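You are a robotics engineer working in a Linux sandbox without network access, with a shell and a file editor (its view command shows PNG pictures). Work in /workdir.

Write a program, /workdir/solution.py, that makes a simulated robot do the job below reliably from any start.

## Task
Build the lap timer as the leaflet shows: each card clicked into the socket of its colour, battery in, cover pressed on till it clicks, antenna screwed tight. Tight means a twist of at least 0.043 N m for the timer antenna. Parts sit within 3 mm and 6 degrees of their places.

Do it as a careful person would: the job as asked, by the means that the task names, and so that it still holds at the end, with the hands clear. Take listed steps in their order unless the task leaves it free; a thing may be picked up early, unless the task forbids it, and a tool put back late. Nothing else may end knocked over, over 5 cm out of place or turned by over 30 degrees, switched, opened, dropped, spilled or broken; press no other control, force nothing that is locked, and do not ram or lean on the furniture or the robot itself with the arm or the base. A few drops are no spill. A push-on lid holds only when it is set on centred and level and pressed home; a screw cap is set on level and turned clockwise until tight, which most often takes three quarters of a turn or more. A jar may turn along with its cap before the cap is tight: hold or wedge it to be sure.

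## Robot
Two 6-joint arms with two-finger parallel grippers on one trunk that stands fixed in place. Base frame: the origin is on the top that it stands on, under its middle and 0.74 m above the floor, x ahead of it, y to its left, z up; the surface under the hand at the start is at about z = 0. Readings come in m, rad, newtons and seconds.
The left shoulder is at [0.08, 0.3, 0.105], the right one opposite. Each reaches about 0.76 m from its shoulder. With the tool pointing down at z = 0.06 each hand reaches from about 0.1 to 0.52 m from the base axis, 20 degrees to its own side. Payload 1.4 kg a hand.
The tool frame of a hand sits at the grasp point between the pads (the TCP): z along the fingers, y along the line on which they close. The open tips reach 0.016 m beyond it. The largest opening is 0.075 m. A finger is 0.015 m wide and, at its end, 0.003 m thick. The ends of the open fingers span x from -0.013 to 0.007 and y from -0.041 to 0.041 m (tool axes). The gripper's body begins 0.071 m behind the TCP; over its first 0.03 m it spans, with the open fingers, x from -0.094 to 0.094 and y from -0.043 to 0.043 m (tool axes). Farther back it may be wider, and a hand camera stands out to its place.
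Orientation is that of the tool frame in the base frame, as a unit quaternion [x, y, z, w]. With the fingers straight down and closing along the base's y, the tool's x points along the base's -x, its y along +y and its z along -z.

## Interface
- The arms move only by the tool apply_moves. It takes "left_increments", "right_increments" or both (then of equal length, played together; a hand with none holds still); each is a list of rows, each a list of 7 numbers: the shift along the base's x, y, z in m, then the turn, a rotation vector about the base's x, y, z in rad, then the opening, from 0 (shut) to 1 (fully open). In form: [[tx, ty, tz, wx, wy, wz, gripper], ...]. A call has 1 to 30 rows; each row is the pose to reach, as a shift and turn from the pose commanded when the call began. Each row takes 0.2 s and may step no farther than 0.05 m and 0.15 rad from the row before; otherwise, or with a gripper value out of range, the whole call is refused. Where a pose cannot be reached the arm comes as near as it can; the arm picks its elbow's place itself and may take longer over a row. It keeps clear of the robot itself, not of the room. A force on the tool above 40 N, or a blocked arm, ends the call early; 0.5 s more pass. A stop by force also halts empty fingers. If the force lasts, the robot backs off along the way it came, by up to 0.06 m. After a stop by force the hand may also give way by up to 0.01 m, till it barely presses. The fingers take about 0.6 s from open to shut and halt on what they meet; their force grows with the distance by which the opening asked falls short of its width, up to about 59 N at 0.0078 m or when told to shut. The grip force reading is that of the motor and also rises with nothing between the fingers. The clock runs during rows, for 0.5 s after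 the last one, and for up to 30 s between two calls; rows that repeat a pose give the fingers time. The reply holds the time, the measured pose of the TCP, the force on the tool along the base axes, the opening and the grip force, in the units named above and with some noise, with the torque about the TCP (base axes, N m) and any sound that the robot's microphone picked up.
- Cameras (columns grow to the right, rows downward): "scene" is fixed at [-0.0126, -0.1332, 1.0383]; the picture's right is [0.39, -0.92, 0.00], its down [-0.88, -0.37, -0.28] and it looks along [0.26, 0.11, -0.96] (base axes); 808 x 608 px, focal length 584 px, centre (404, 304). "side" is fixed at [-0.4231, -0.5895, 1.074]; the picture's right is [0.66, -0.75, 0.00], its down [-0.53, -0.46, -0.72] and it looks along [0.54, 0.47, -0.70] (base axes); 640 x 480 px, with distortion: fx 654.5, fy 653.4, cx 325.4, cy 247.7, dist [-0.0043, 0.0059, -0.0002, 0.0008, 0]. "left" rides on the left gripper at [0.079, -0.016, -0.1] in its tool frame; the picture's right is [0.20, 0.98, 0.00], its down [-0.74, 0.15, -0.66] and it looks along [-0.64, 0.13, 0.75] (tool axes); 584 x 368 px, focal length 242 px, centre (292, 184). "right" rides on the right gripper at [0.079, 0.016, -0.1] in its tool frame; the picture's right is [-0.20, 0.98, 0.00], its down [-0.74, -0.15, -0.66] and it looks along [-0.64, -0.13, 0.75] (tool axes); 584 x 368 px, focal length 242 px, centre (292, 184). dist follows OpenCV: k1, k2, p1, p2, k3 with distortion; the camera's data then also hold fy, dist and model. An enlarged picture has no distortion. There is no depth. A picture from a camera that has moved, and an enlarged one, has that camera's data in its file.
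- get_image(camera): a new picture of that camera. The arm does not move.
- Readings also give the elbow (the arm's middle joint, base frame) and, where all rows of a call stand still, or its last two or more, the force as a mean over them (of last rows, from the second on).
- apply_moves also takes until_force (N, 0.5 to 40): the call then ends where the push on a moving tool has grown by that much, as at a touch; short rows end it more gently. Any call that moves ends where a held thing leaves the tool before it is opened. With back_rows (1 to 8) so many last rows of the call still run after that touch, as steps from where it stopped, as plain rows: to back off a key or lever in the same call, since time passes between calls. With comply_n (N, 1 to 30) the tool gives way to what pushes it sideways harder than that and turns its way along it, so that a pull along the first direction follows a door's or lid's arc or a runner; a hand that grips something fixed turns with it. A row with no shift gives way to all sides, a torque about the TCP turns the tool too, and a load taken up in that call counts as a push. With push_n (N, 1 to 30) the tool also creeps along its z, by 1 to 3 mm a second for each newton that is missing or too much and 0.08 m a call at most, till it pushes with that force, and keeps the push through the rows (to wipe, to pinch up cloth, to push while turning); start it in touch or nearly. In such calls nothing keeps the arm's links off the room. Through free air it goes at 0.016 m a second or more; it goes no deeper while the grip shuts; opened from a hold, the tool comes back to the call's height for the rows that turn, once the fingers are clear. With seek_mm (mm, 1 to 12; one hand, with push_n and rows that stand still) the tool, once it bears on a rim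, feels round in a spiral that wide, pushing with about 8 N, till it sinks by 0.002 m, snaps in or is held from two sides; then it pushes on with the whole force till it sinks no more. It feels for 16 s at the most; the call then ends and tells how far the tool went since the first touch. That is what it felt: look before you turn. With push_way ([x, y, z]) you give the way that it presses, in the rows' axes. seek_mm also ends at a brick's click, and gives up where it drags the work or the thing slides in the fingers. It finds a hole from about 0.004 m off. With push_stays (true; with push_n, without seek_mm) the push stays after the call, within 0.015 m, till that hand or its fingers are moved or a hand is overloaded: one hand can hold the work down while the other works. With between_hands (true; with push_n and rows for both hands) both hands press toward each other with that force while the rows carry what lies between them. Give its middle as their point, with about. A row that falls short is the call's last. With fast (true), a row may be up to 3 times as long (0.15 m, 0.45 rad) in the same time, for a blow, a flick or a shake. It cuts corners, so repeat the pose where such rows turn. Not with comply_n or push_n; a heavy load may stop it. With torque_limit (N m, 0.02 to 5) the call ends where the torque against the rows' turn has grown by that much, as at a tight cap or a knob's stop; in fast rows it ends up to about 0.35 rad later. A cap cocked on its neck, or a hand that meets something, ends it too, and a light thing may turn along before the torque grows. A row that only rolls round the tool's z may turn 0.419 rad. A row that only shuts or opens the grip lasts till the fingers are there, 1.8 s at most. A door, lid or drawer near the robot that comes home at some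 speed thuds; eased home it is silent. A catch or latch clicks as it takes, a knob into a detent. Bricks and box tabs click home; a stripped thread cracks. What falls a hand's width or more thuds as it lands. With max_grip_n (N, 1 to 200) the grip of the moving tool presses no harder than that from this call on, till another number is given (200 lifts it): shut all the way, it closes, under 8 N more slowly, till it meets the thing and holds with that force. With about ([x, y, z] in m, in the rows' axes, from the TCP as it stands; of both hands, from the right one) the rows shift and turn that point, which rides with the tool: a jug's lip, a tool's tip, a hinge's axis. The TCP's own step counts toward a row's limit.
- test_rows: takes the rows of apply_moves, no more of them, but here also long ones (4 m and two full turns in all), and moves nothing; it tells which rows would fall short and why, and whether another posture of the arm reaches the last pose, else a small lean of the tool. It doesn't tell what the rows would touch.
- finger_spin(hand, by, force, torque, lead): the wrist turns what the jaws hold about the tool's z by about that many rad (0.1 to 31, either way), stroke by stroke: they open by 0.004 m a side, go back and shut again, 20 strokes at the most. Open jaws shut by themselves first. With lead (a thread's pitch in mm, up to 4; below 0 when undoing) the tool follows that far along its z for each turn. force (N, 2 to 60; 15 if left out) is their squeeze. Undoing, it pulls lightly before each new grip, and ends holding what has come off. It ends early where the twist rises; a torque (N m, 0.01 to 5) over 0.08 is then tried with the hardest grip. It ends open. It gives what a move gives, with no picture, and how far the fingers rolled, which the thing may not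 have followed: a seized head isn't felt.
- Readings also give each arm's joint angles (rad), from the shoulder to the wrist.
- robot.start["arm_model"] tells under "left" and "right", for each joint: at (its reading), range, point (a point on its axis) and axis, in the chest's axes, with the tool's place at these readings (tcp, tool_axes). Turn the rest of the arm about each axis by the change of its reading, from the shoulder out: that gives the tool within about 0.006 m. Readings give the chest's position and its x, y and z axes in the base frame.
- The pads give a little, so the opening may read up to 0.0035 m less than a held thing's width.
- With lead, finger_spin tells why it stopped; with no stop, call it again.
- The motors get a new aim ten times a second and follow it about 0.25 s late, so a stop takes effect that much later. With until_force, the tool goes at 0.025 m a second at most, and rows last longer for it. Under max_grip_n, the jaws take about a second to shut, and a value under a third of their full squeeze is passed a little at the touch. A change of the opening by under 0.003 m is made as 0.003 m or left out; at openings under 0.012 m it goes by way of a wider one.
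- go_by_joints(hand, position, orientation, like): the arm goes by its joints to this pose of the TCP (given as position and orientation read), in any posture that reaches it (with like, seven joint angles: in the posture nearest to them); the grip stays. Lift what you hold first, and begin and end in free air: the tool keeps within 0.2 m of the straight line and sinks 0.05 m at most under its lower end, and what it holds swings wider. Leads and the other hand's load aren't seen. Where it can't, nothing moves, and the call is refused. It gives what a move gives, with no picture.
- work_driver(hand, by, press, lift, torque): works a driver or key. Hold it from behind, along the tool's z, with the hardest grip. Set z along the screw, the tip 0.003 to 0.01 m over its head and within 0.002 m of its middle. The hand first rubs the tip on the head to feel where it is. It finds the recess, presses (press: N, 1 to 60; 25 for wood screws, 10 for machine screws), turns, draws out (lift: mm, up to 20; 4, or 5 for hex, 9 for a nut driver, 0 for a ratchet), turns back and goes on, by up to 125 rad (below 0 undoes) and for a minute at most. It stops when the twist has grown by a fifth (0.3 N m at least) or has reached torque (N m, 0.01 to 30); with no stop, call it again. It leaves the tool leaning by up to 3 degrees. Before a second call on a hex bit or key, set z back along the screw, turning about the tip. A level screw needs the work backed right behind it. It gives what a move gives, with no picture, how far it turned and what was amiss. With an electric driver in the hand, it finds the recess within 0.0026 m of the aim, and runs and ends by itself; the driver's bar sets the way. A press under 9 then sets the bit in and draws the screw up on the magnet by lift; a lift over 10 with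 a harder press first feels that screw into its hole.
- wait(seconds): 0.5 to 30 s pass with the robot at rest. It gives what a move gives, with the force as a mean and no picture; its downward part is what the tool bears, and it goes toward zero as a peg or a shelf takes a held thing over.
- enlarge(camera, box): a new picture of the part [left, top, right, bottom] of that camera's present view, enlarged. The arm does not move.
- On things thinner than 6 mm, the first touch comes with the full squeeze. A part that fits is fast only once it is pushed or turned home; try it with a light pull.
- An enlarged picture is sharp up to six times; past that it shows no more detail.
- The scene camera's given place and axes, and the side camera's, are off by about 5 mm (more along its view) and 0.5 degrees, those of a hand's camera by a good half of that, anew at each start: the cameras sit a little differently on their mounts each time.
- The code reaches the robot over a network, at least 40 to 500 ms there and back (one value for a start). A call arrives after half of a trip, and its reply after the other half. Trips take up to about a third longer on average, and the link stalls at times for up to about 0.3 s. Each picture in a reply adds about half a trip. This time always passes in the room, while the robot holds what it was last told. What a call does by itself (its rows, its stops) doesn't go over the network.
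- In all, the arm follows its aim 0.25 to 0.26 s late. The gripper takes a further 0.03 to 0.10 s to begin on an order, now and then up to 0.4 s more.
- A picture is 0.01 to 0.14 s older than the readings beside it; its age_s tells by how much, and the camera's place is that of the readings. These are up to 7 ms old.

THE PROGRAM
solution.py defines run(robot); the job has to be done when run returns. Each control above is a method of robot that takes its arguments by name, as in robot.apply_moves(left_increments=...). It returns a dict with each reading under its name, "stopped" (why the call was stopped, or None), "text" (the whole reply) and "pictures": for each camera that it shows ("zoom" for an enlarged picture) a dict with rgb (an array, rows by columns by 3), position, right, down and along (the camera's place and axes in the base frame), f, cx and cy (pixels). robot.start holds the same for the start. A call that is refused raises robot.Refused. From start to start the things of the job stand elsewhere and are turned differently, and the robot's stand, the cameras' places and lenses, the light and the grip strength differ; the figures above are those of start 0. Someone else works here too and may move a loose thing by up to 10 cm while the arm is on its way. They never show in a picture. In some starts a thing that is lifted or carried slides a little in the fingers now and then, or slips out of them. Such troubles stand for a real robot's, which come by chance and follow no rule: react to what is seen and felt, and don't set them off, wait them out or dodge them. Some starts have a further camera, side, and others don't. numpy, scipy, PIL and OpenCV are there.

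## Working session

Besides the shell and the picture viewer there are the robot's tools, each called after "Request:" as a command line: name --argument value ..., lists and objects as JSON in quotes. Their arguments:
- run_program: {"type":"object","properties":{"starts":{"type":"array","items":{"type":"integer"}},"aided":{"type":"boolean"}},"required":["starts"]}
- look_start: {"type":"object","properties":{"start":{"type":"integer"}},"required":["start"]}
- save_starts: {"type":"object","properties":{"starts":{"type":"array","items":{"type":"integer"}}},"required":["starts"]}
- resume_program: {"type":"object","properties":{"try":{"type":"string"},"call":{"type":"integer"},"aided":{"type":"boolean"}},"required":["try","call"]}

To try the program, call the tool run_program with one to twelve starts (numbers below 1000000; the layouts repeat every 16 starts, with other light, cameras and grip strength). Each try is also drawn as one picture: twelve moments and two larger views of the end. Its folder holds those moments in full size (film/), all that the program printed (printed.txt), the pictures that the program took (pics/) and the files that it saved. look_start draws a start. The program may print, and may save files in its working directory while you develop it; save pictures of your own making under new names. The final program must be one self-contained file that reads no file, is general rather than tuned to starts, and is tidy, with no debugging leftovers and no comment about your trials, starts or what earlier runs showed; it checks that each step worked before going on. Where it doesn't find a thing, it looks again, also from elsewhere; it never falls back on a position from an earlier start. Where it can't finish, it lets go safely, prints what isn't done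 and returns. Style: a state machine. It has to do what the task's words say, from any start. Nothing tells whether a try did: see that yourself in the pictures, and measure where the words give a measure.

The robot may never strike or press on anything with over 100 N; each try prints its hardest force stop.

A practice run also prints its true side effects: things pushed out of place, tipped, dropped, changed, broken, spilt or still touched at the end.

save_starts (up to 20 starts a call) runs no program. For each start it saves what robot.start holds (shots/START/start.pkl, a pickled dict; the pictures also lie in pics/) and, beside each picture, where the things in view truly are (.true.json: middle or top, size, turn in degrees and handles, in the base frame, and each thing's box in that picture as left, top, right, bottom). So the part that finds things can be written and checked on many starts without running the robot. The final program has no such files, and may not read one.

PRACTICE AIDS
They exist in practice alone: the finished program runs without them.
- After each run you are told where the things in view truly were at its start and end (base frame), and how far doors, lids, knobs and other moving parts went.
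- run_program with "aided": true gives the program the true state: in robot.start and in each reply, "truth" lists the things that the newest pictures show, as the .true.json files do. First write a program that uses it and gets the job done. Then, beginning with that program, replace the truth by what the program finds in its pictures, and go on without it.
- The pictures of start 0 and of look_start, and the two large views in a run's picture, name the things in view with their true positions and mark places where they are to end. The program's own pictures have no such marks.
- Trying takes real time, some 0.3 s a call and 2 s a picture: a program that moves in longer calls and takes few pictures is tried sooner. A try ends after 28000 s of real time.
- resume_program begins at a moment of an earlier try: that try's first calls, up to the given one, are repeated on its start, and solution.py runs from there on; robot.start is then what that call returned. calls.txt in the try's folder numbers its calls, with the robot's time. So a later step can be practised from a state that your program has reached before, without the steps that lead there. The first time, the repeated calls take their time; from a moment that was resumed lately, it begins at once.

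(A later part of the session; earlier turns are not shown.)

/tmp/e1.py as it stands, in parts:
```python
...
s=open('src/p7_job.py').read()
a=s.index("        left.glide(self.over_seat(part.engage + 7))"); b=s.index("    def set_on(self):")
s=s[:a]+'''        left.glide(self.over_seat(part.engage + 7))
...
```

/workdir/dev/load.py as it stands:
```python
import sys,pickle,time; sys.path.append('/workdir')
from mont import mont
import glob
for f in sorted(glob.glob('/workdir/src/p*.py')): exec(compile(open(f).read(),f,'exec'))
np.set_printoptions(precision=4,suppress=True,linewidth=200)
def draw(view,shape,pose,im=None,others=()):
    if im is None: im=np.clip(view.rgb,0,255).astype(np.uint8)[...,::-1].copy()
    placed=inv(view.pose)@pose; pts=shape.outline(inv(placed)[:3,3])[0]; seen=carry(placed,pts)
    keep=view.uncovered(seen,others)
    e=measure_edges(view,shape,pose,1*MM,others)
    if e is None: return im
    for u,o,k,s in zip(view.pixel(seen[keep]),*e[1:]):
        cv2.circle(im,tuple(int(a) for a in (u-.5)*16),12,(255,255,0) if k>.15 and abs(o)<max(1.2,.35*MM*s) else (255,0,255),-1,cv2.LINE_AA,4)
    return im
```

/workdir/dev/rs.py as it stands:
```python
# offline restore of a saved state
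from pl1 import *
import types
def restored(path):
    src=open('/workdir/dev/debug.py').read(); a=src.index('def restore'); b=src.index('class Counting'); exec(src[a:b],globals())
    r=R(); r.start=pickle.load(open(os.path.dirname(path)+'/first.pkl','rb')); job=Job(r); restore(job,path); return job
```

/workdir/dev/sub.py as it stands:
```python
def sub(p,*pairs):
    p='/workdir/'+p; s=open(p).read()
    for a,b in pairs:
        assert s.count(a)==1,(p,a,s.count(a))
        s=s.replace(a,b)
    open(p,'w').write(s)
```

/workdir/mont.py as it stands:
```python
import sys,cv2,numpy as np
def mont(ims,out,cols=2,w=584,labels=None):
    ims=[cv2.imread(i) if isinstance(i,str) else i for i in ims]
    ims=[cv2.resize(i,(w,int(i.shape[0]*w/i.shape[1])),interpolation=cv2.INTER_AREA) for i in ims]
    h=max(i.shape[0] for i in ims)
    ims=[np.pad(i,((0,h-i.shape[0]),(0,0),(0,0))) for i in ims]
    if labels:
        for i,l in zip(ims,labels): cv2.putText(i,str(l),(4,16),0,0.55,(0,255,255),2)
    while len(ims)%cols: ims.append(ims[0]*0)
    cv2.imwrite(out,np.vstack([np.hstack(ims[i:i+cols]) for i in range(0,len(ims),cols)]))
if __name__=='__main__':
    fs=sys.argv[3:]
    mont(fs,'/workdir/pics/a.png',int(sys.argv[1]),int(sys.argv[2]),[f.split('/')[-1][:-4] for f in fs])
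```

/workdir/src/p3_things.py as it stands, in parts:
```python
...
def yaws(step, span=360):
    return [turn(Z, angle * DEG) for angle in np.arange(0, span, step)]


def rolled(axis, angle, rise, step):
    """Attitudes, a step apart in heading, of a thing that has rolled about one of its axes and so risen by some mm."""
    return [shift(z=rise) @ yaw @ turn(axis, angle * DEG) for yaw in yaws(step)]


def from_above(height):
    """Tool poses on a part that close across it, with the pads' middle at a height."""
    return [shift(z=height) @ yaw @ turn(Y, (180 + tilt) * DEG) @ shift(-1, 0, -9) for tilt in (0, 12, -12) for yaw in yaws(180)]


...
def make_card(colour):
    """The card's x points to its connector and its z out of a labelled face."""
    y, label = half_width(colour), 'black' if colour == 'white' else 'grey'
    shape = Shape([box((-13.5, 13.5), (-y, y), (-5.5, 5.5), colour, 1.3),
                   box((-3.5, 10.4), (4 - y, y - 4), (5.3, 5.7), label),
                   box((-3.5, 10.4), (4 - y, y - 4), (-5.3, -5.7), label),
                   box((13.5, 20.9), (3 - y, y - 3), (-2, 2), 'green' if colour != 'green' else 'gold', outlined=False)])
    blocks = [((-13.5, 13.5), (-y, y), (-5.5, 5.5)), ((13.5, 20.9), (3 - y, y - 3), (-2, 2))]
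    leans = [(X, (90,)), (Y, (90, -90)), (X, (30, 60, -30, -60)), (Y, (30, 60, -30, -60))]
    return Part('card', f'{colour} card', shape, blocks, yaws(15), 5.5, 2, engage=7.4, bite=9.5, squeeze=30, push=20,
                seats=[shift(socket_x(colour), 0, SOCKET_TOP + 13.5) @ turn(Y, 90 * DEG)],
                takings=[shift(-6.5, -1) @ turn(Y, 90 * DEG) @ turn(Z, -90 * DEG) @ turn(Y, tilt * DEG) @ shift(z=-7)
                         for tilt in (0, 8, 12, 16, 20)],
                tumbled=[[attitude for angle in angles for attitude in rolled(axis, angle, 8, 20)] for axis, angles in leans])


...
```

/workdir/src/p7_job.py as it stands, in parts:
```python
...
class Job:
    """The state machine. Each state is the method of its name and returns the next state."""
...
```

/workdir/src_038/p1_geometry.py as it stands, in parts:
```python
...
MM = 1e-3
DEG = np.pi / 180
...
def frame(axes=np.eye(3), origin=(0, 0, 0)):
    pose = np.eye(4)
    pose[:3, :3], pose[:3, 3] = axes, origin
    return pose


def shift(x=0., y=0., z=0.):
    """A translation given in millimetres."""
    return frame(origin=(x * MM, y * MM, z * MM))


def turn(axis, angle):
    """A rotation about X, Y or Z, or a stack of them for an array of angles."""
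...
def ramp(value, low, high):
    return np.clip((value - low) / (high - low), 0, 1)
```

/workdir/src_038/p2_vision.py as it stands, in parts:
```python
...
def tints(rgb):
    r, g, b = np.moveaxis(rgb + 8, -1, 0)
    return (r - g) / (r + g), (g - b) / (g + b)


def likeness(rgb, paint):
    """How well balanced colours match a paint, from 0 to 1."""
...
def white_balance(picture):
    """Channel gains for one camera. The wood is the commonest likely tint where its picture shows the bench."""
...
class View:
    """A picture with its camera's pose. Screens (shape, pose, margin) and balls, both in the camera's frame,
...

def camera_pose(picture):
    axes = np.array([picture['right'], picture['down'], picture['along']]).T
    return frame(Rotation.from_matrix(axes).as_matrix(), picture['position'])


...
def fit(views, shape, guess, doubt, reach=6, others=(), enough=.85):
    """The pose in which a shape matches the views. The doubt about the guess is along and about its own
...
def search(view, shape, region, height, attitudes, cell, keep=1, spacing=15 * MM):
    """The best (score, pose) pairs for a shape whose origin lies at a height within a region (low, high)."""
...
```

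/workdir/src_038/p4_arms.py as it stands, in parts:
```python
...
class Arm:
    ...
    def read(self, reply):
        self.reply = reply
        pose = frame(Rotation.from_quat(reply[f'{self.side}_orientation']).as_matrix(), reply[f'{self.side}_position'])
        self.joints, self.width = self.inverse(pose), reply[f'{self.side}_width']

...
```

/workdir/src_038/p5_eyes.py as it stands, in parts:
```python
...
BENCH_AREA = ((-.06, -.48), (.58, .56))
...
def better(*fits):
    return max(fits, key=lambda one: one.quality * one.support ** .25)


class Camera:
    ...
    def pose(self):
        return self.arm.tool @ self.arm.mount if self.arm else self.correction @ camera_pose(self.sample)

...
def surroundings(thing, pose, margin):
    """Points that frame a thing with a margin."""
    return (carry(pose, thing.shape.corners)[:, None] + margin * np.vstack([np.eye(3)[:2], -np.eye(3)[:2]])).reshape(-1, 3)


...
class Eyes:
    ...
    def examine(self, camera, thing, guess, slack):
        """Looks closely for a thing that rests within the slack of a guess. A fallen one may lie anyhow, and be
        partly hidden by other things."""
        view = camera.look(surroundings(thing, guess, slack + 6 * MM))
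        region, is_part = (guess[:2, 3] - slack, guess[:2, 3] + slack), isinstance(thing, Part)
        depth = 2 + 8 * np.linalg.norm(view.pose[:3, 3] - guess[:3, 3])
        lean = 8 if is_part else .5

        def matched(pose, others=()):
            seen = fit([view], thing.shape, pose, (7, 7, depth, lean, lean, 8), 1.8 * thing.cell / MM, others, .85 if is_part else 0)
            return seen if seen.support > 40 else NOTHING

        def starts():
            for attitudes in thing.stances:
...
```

View /tmp/m167.png

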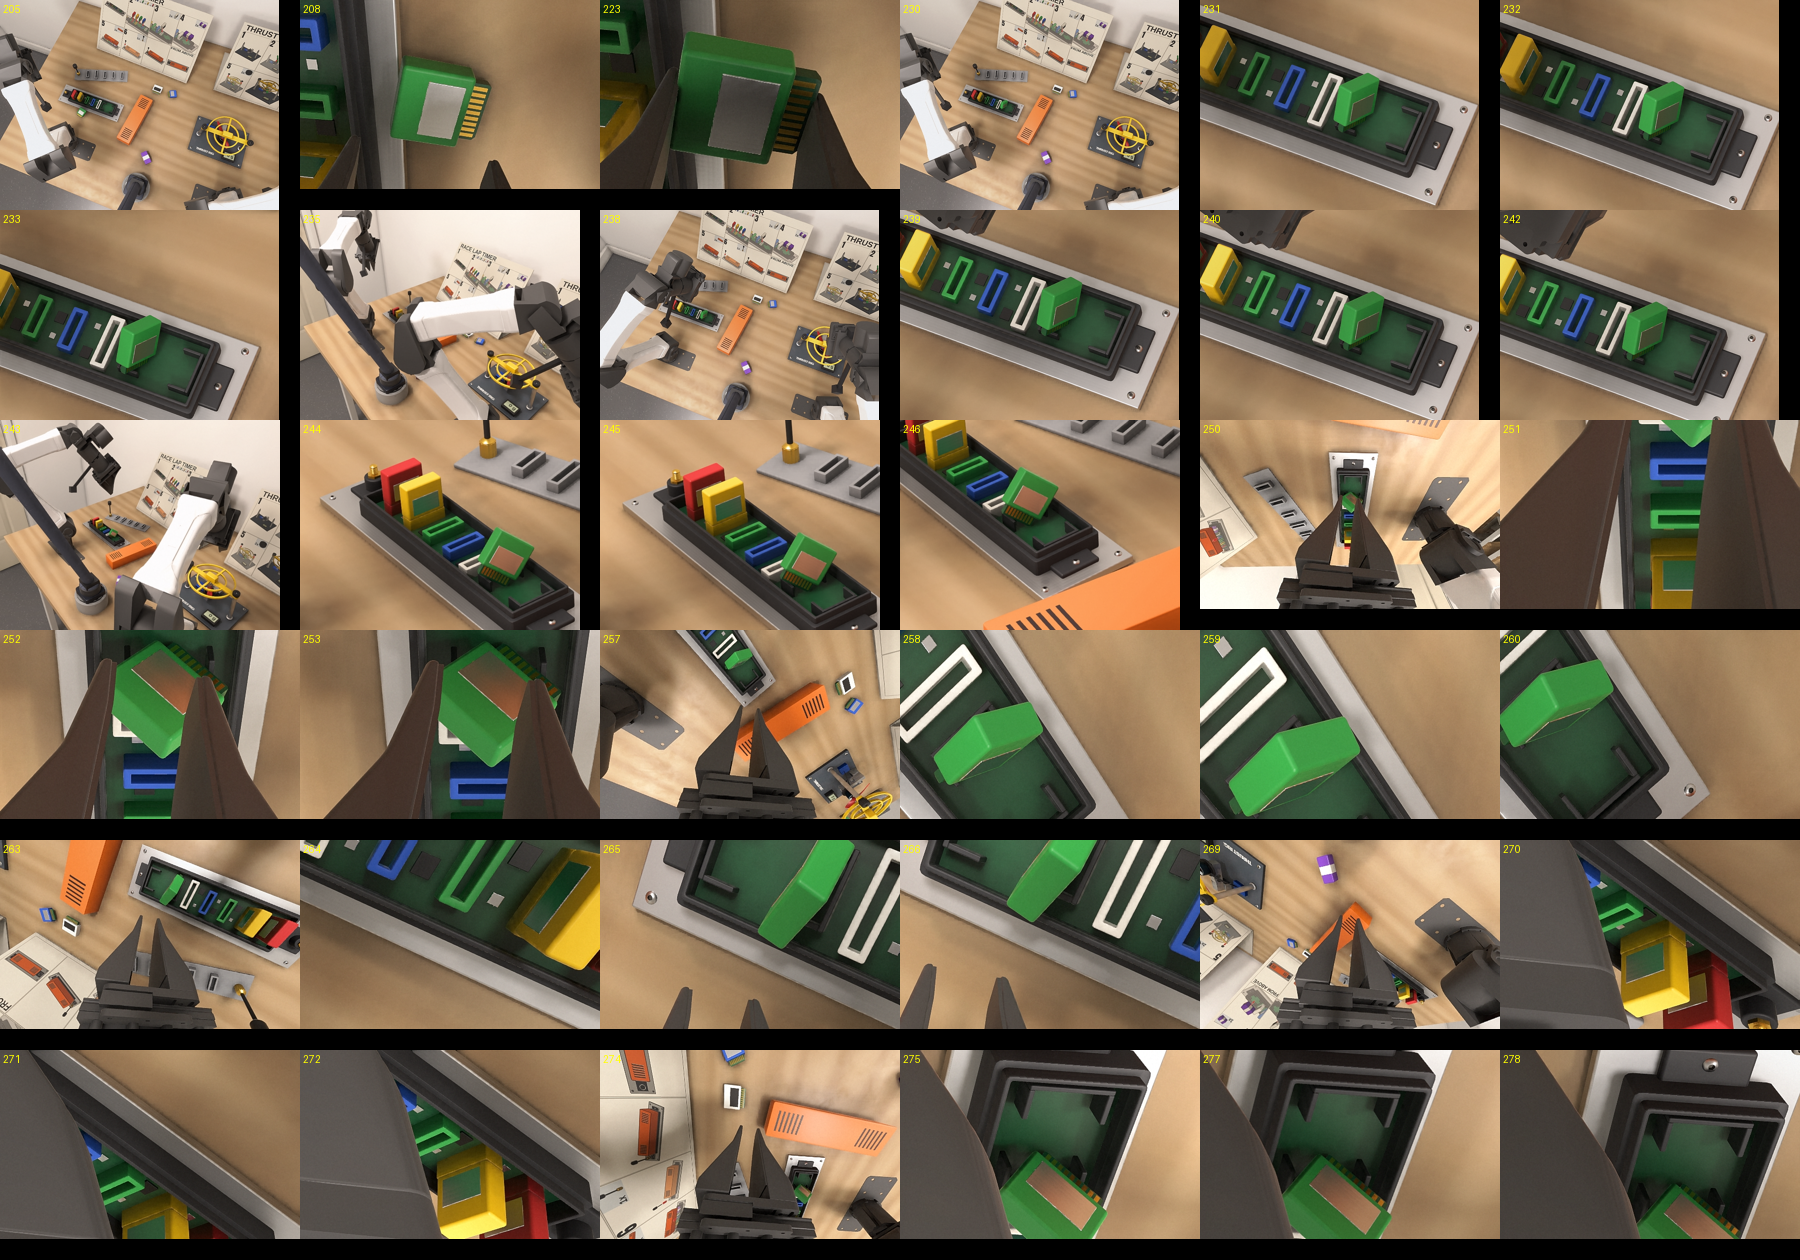

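```bash
cd /workdir; cat runs/040_start167/pics/231_zoom.json; echo; ls runs/040_start167/pics | head -12; sed -n 120,200p dev/debug.py; cat dev/t2.py; ls shots | head -30
```

```text
{"position": [-0.0387, -0.0325, 1.0282], "right": [0.3553, -0.9347, 0.0], "down": [-0.8784, -0.3339, -0.3418], "along": [0.3195, 0.1215, -0.9398], "f": 4662.2, "cx": 1072.2, "cy": 301.0, "age_s": 0.037}
000_left.json
000_left.png
000_right.json
000_right.png
000_scene.json
000_scene.png
000_side.json
000_side.png
004_zoom.json
004_zoom.png
005_zoom.json
005_zoom.png
             arms=[({k: getattr(a, k) for k in ARM}, a.held and a.held.name) for a in job.arms],
             cams=[(c.correction, c.anchored) for c in job.eyes.fixed], overview=job.eyes.overview and job.eyes.overview.id,
             things=[(t.name, t.pose, getattr(t, 'fitted', None), getattr(t, 'fallen', None)) for t in job.things],
             last={t.name: t.last_seen for t in job.things}, firsts=[v.id for v in job.eyes.first_views.values()], rig_score=job.eyes.rig_score)
    for a, _ in d['arms']: a['reply'] = {k: v for k, v in a['reply'].items() if k != 'pictures'}
    pickle.dump(d, open(f'state{DBG["calls"]:04d}{name}.pkl', 'wb'))
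def restore(job, path):
    d = pickle.load(open(path, 'rb'))
    for name, pose, fitted, fallen in d['things']:
        if name == 'leaflet': job.things.append(make_leaflet()); job.eyes.leaflets.append(job.things[-1])
        t = [t for t in job.things if t.name == name][-1]
        t.pose, t.fitted, t.fallen = pose, fitted, fallen
        t.last_seen = d.get('last', {}).get(name, np.r_[(d['arms'][0][0]['reply']['left_position'])[:2], 0])
    job.eyes.rig_score = d.get('rig_score', .3)
    if 'last' not in d: job.stand.pose = levelled(d['arms'][0][0]['stand'], 0)
    by = {t.name: t for t in job.things}; by[None] = None
    for a, (fields, held) in zip(job.arms, d['arms']): vars(a).update(fields); a.held = by[held]
    for c, (c.correction, c.anchored) in zip(job.eyes.fixed, d['cams']): pass
    job.part, job.seat, job.rolled, job.failed = by[d['part']], d['seat'], d['rolled'], d['failed'] and State[d['failed']]
    if d['grip']: job.grip = Grip(*d['grip']); job.grip = job.grip._replace(arm=job.left if job.grip.arm == 'left' else job.right)
    def old(k):
        f = f'{os.path.dirname(path)}/v{k:03d}'; v = pickle.load(open(f + '.pkl', 'rb'))
        return View(dict(v['pic'], rgb=cv2.imread(f + '.png')[..., ::-1]), v['gains'], v['pose'])
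    job.eyes.overview = old(d['overview'])
    job.eyes.first_views = {c: old(k) for c, k in zip(job.eyes.fixed, d.get('firsts', [1]))}
    return State[d['state']]
class Counting:
    def __init__(self, robot, start): self.r, self.start, self.Refused = robot, start, robot.Refused
    def __getattr__(self, name):
        def call(**k):
            r = getattr(self.r, name)(**k); DBG['calls'] += 1
            if name == 'test_rows' and 'short' in r['text']: log('    test', len(list(k.values())[0]), r['text'][:420].replace('\n', ' | '))
            return r
        return call
def pick(start):
    import glob
    best = (1e9, None)
    for f in glob.glob('/workdir/runs/0[3-9]*/state*.pkl'):
        d = pickle.load(open(f, 'rb')); r = max((a[0]['reply'] for a in d['arms']), key=lambda r: r['clock'])
        off = abs(d['clock'] - start['clock']) * .001 + sum(np.abs(np.array(r[k]) - start[k]).sum() for k in ('left_position', 'right_position', 'left_elbow', 'right_elbow'))
        best = min(best, (off, f))
    print('resuming', best); return best[1]
def run(robot):
    global RESUME, DROPS, SKIP, TOPPLE
    for n in TOPPLED:
        if np.allclose(pickle.load(open(f'/workdir/shots/{n}/start.pkl', 'rb'))['pictures']['scene']['position'], robot.start['pictures']['scene']['position'], atol=1e-5): TOPPLE, SKIP = True, ('card', 'battery', 'cover'); print('TOPPLE', n)
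    for n in FORCED:
        if np.allclose(pickle.load(open(f'/workdir/shots/{n}/start.pkl', 'rb'))['pictures']['scene']['position'], robot.start['pictures']['scene']['position'], atol=1e-5): DROPS, SKIP = 1 / 28, ('card',); print('FORCED', n)
    if RESUME is True: RESUME = pick(robot.start)
    DBG['t0'] = time.time(); DBG['calls'] = int(os.path.basename(RESUME)[5:9]) if RESUME else 0
    start = pickle.load(open(os.path.dirname(RESUME) + '/first.pkl', 'rb')) if RESUME else dict(robot.start)
    if not RESUME and int(start['pictures']['scene']['rgb'].sum()) % 100 < 100 * NO_SIDE: start['pictures'] = {k: v for k, v in start['pictures'].items() if k != 'side'}; print('NO SIDE'); log('NO SIDE')
    pickle.dump(start, open('first.pkl', 'wb'))
    job = DBG['job'] = Job(Counting(robot, start))
    _choose = job.choose
    def choose():
        job.parts = [p for p in job.parts if not any(k in p.name for k in SKIP)]
        return _choose()
    job.choose = choose
    DBG['rng'] = np.random.default_rng(int(start['pictures']['scene']['rgb'].sum())); DBG['dropped'] = set()
    try:
        if PROBE: restore(job, RESUME); exec(open(PROBE).read(), globals()); return probe(job)
        if RESUME: job.state = restore(job, RESUME)
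        job.run()
        while DROPS and job.part and not job.part.fitted and job.part in job.parts:
            log('  GAVE UP', job.part.name); job.parts.remove(job.part); job.state = State.CHOOSE; job.run()
    except Overtime: print('WATCHDOG')
    finally: pickle.dump(DBG['keep'], open('fits.pkl', 'wb')); pickle.dump(DBG.get('plays'), open('plays.pkl', 'wb')); log('end real', round(time.time() - DBG['t0']))
exec(open('rs.py').read())
import sys, time
for p in sys.argv[1:]:
    job = restored('../runs/'+p); t=time.time()
    for a in job.arms: a.correction=a.stand
    try:
        g=job.planner.best_grip(job.part); print(p, g.arm.side, round(g.score,1), g.direct, g.width, g.tool[:3,3].round(3), g.tool[:3,Z].round(2), job.part.pose[:3,3].round(3), g.sweep, round(time.time()-t,1))
    except Trouble as e: print(p, e)
0
1
10
11
12
13
14
15
16
17
18
19
2
20
21
22
23
24
25
26
27
28
29
3
30
31
32
33
34
35
```

Request:
save_starts --starts '[167]'

```text
shots/167: start.pkl, pics/000_scene.true.json, pics/000_right.true.json, pics/000_left.true.json, pics/000_side.true.json
```

```bash
cd /workdir; cp -r src src_040; cat > dev/t167.py <<'E'
exec(open('/workdir/dev/load.py').read())
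import json
run='/workdir/runs/040_start167/pics'
def pic(n):
    d=json.load(open(f'{run}/{n}.json')); d['rgb']=cv2.imread(f'{run}/{n}.png')[...,::-1]; return d
start=pickle.load(open('/workdir/shots/167/start.pkl','rb'))
class R:
    start=start
    class Refused(Exception): pass
job=Job(R()); eyes=job.eyes
G={c.name:c.gains for c in eyes.fixed+list(eyes.on.values())}
class Cam:
    def __init__(s,n,name,arm=None):
        s.p=pic(f'{n:03d}_zoom'); s.pose=camera_pose(s.p); s.name=name; s.arm=arm
    def look(s,points=None): return View(s.p,G[s.name],s.pose)
by={t.name:t for t in job.things}; timer=job.timer; card=by['green card']
wide=Cam(230,'scene'); v=wide.look()
g=search(v,timer.shape,BENCH_AREA,timer.height,timer.attitudes,timer.cell)[0][1]
f=better(*[fit([Cam(233,'scene').look(),v],timer.shape,p,(7,7,5,.5,.5,8),9) for p in (g,g@turn(Z,np.pi))]); print('timer',f[1:],f.pose[:3,3]); timer.pose=f.pose
for c in ('red','yellow'): t=by[c+' card']; t.pose=timer.pose@t.seats[0]; t.fitted=True
card.fallen=True
truth=np.array([.246,.231,.033])
if __name__=='__main__':
    ims=[]
    for n,name in ((231,'scene'),(233,'scene'),(239,'scene'),(244,'side'),(246,'side'),(252,'left'),(258,'left'),(259,'left')):
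        cam=Cam(n,name,arm=job.left if name=='left' else None); t=time.time()
        ray=(cam.pose[:3,:3]@np.r_[(np.array(cam.p['rgb'].shape[1::-1])/2-(cam.p['cx'],cam.p['cy']))/cam.p['f'],1])
        mid=cam.pose[:3,3]+ray*(.0135-cam.pose[2,3])/ray[2]
        r=eyes.examine(cam,card,frame(origin=mid),12*MM)
        print(n,name,'guess',mid,'q %.2f n %d'%r[1:],None if r.pose is None else (r.pose[:3,3],r.pose[Z,:3].round(2)),'%.1fs'%(time.time()-t))
        vw=cam.look(); ims.append(draw(vw,card.shape,r.pose) if r.pose is not None else vw.rgb[...,::-1].clip(0,255).astype(np.uint8))
    mont(ims,'/tmp/a.png',4,450)
E
OMP_NUM_THREADS=1 python3 dev/t167.py
```

```text
timer (np.float64(0.6151399491094147), 967) [0.2488 0.2891 0.0001]
231 scene guess [0.2506 0.243  0.0135] q 0.00 n 0 None 3.7s
233 scene guess [0.2761 0.2411 0.0135] q 0.00 n 0 None 4.3s
239 scene guess [0.2458 0.2432 0.0135] q 0.41 n 55 (array([0.2452, 0.2548, 0.0335]), array([ 1., -0., -0.])) 4.6s
244 side guess [0.2497 0.3277 0.0135] q 0.37 n 57 (array([0.2365, 0.3041, 0.0275]), array([0., 0., 1.])) 4.7s
246 side guess [0.2482 0.2284 0.0135] q 0.29 n 46 (array([0.2366, 0.2135, 0.0255]), array([ 0., -0.,  1.])) 4.6s
252 left guess [0.247  0.2545 0.0135] q 0.34 n 53 (array([0.2472, 0.2497, 0.0081]), array([ 0.05,  1.  , -0.03])) 5.4s
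258 left guess [0.2657 0.2203 0.0135] q 0.00 n 0 None 4.4s
259 left guess [0.2641 0.2282 0.0135] q 0.00 n 0 None 5.9s
```

View /tmp/a.png

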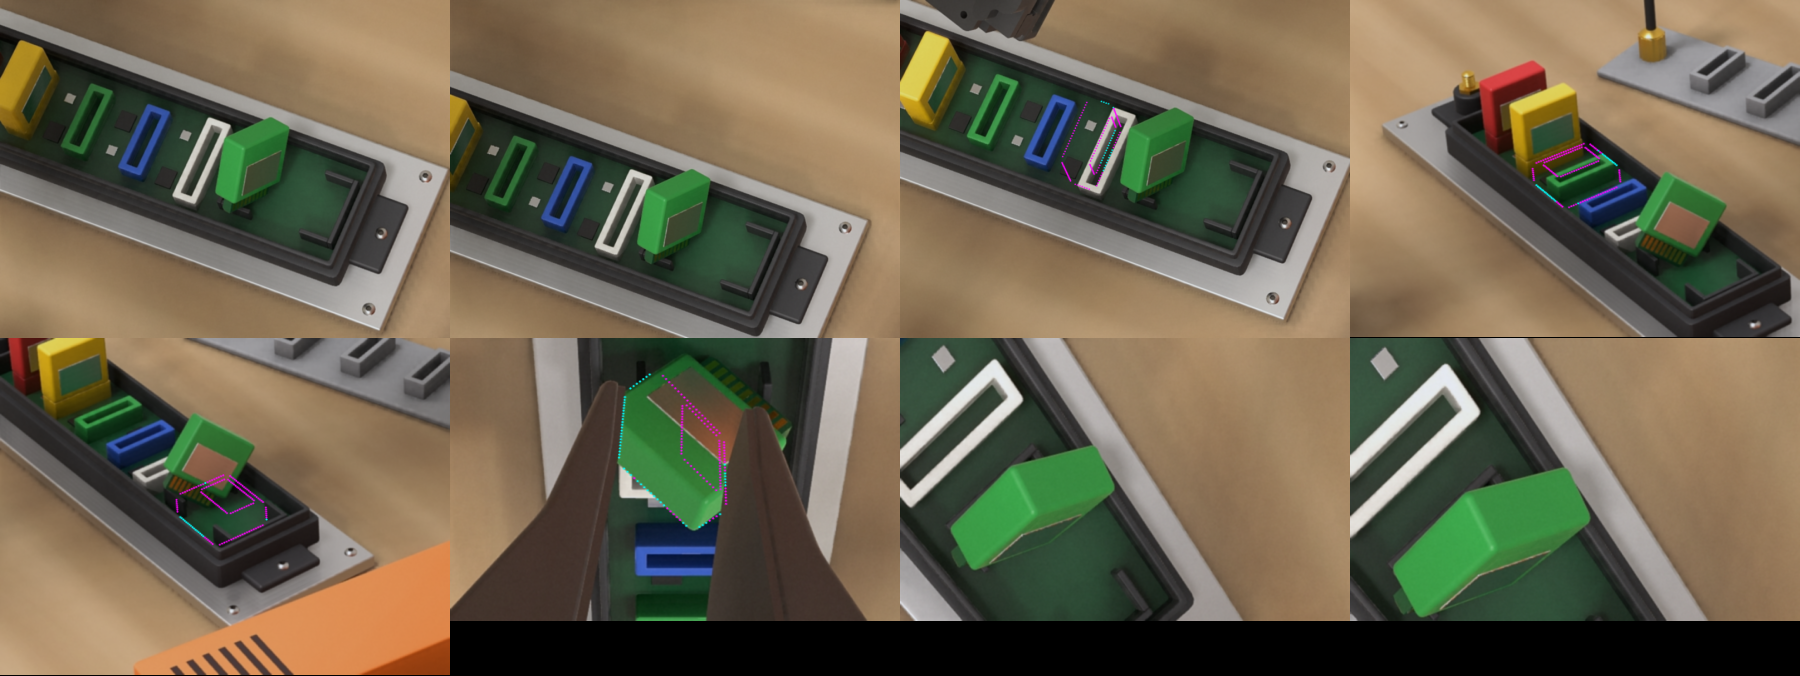

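```bash
cd /workdir; cat > dev/tcol.py <<'E'
exec(open('/workdir/dev/load.py').read())
import json,os,random
random.seed(1)
ims=[]
for run in sorted(glob.glob('runs/040_start*')):
    ps={n:dict(json.load(open(f'{run}/pics/000_{n}.json')),rgb=cv2.imread(f'{run}/pics/000_{n}.png')[...,::-1]) for n in ('scene','side','left','right') if os.path.exists(f'{run}/pics/000_{n}.png')}
    G={n:white_balance(p) for n,p in ps.items()}
    rows=[]
    for f in sorted(glob.glob(run+'/pics/*_zoom.png'))[30:90:4]:
        d=json.load(open(f[:-3]+'json')); rgb=cv2.imread(f)[...,::-1]
        name=next((n for n in ('scene','side') if n in ps and np.allclose(d['position'],ps[n]['position'],atol=1e-3)),None)
        if name is None: continue
        x=(rgb*G[name]).astype(np.float32); g=likeness(x,'green')>.6
        if g.sum()>3000:
            u,v=tints(x[g]); rows.append((name,np.percentile(x[g][:,1],[10,50,75,90,98]).round(),np.percentile(np.hypot(u,v),[10,50,90]).round(2)))
    print(run[-3:],rows[:2])
E
OMP_NUM_THREADS=1 python3 dev/tcol.py
cat > /tmp/c.py <<'E'
__name__='x'
exec(open('/workdir/dev/t167.py').read())
import matplotlib
E
cat > /tmp/c.py <<'E'
__name__='x'
exec(open('/workdir/dev/t167.py').read())
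ims=[]
for n,name in ((231,'scene'),(246,'side'),(252,'left'),(258,'left'),(223,'left'),(208,'left'),(265,'right'),(275,'left')):
    x=Cam(n,name).look().rgb; u,v=tints(x); s=np.hypot(u,v)
    ex=x[...,1]-(x[...,0]+x[...,2])/2
    ims+= [x[...,::-1].clip(0,255).astype(np.uint8), cv2.applyColorMap((ex*2.5).clip(0,255).astype(np.uint8),cv2.COLORMAP_JET), cv2.applyColorMap((s*400*(likeness(x,'green')>.3)).clip(0,255).astype(np.uint8),cv2.COLORMAP_JET)]
mont(ims,'/tmp/a.png',6,310)
E
OMP_NUM_THREADS=1 python3 /tmp/c.py
```

```text
160 []
161 []
163 []
164 []
166 []
167 [('scene', array([ 45.,  66.,  79., 130., 151.]), array([0.21, 0.26, 0.54])), ('side', array([ 41.,  71., 104., 145., 153.]), array([0.25, 0.41, 0.55]))]
169 [('scene', array([ 53.,  74.,  93., 157., 178.]), array([0.2 , 0.28, 0.41])), ('scene', array([ 62.,  85.,  94., 101., 105.]), array([0.2 , 0.26, 0.3 ]))]
170 [('scene', array([ 46.,  72.,  92., 144., 162.]), array([0.19, 0.25, 0.4 ])), ('scene', array([ 52.,  70.,  81.,  93., 167.]), array([0.18, 0.22, 0.37]))]
171 []
172 []
174 []
175 []
timer (np.float64(0.6151399491094147), 967) [0.2488 0.2891 0.0001]
```

View /tmp/a.png

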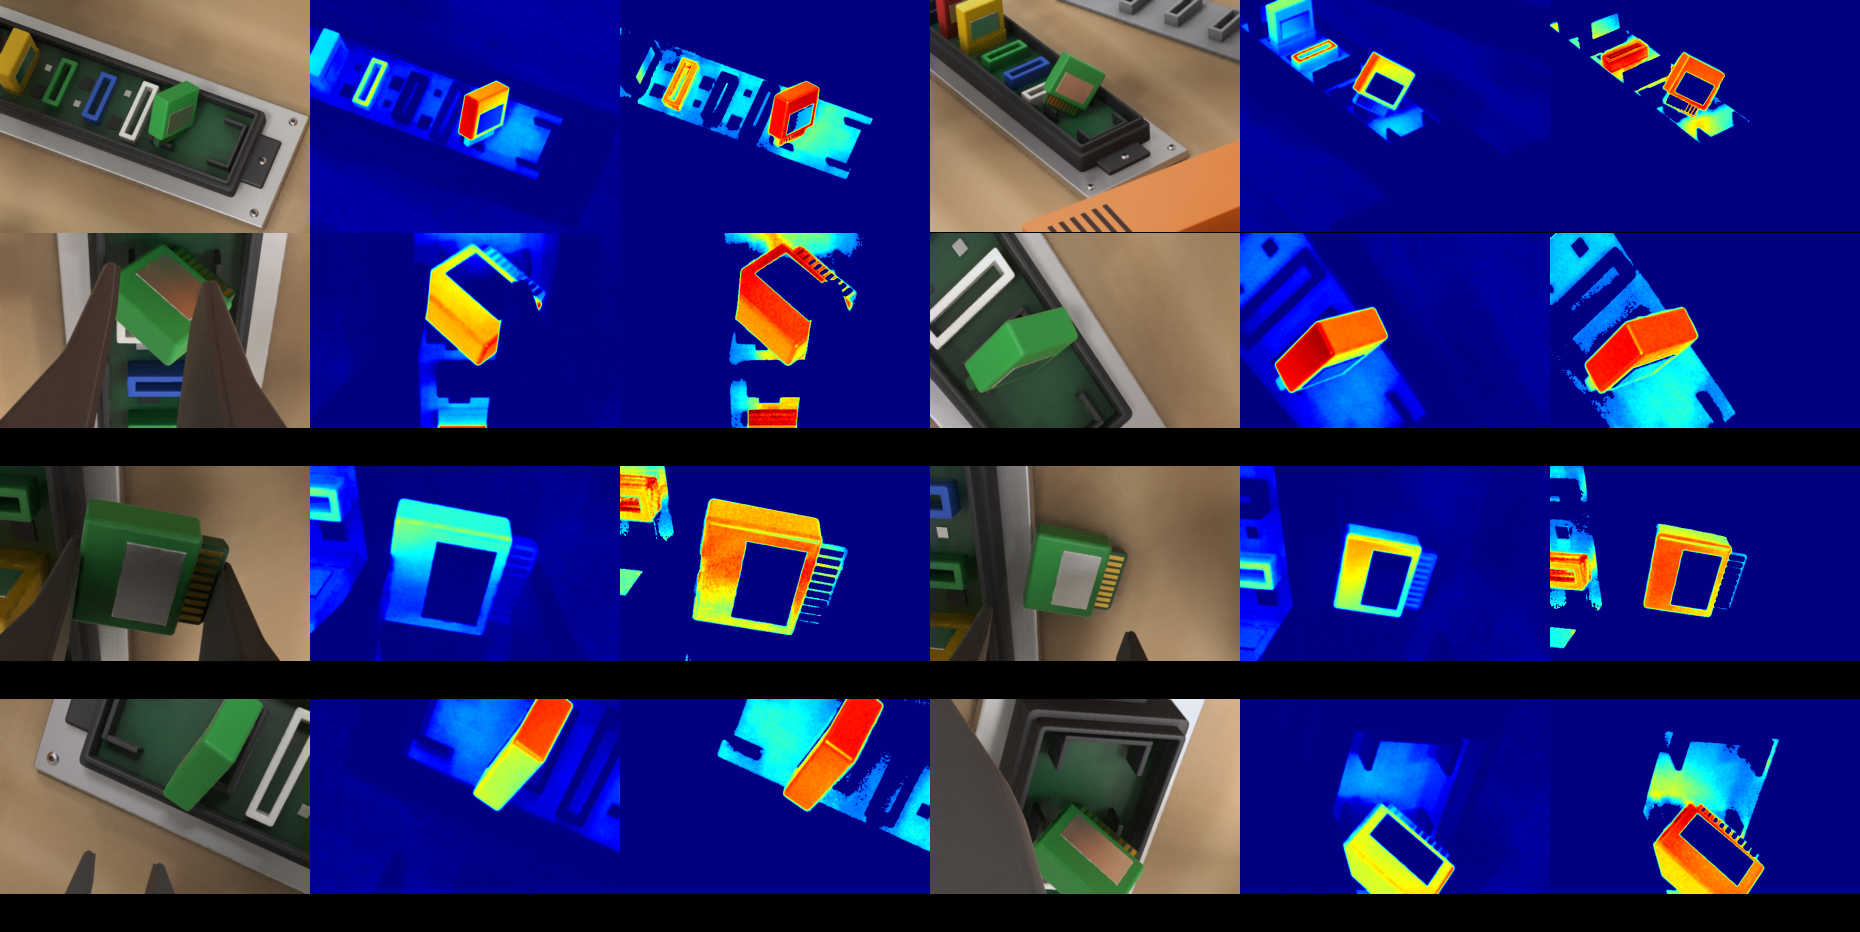

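```bash
cd /workdir; python3 - <<'E'
exec(open('dev/sub.py').read())
sub('src/p3_things.py',
("""def rolled(axis, angle, rise, step):
    \"\"\"Attitudes, a step apart in heading, of a thing that has rolled about one of its axes and so risen by some mm.\"\"\"
    return [shift(z=rise) @ yaw @ turn(axis, angle * DEG) for yaw in yaws(step)]
""","""def rolled(axis, angle, rise, step):
    \"\"\"Attitudes, a step apart in heading, of a thing that has rolled about one of its axes and so risen by some mm.\"\"\"
    return [shift(z=rise) @ yaw @ turn(axis, angle * DEG) for yaw in yaws(step)]


def tipped(pitches, rolls):
    \"\"\"Attitudes of a card that has tipped about its y, and rolled about its x, by any of these angles.\"\"\"
    return [attitude @ turn(X, roll * DEG) for pitch in pitches for roll in rolls for attitude in rolled(Y, pitch, 8, 20)]
"""),
("""    leans = [(X, (90,)), (Y, (90, -90)), (X, (30, 60, -30, -60)), (Y, (30, 60, -30, -60))]
""","""    slants = 30, 60, -30, -60
"""),
("""tumbled=[[attitude for angle in angles for attitude in rolled(axis, angle, 8, 20)] for axis, angles in leans])""",
"""tumbled=[tipped([0], [90]), tipped([90, -90], [0]), tipped([0], slants), tipped(slants, [0]),
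                         tipped(slants, [90]), tipped([35, -35], [45, -45])])"""))
sub('src/p2_vision.py',
("""def camera_pose(picture):""","""def without_board(view):
    \"\"\"The view with the timer's board painted dark grey, which leaves only the more vivid green of a card.\"\"\"
    green, saturation = likeness(view.rgb, 'board') > .5, np.hypot(*tints(view.rgb))
    vivid = np.percentile(saturation[green], 93) if green.any() else 1
    dull = (green * ramp(saturation, .8 * vivid, .65 * vivid))[..., None].astype(np.float32)
    view = copy.copy(view)
    view.rgb = view.rgb + dull * (view.rgb.min(-1, keepdims=True) - view.rgb)
    return view


def camera_pose(picture):"""))
sub('src/p5_eyes.py',
("""        view = camera.look(surroundings(thing, guess, slack + 6 * MM))
        region,""","""        view = camera.look(surroundings(thing, guess, slack + 6 * MM))
        view = without_board(view) if thing.fallen and thing.shape.paints[0] == 'green' else view
        region,"""))
E
sed -i "s/vw=cam.look(); ims/vw=without_board(cam.look()); ims/; s/r=eyes.examine(cam,card,frame(origin=mid),12\*MM)/mid=cam.pose[:3,3]+(truth-cam.pose[:3,3])*(cam.pose[2,3]-.0135)\/(cam.pose[2,3]-.033); r=eyes.examine(cam,card,frame(origin=mid),12*MM)/" dev/t167.py; OMP_NUM_THREADS=1 python3 dev/t167.py
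```

```text
timer (np.float64(0.6151399491094147), 967) [0.2488 0.2891 0.0001]
231 scene guess [0.2516 0.2362 0.0135] q 0.42 n 48 (array([0.2519, 0.2348, 0.0399]), array([ 0.85,  0.49, -0.21])) 7.6s
233 scene guess [0.2516 0.2362 0.0135] q 0.44 n 50 (array([0.2515, 0.2347, 0.0399]), array([ 0.85,  0.49, -0.21])) 7.6s
239 scene guess [0.2516 0.2362 0.0135] q 0.38 n 52 (array([0.2508, 0.2273, 0.039 ]), array([-0.51, -0.57,  0.64])) 7.8s
244 side guess [0.2613 0.2546 0.0135] q 0.57 n 86 (array([0.2594, 0.2423, 0.0346]), array([-0.02, -0.69,  0.72])) 6.1s
246 side guess [0.2613 0.2546 0.0135] q 0.52 n 83 (array([0.2595, 0.2423, 0.0346]), array([-0.01, -0.69,  0.72])) 7.4s
252 left guess [0.2443 0.2455 0.0135] q 0.32 n 44 (array([0.2498, 0.2505, 0.0112]), array([-0.56,  0.59,  0.58])) 9.9s
258 left guess [0.2484 0.2297 0.0135] q 0.00 n 0 None 5.3s
259 left guess [0.2484 0.2297 0.0135] q 0.00 n 0 None 6.7s
```

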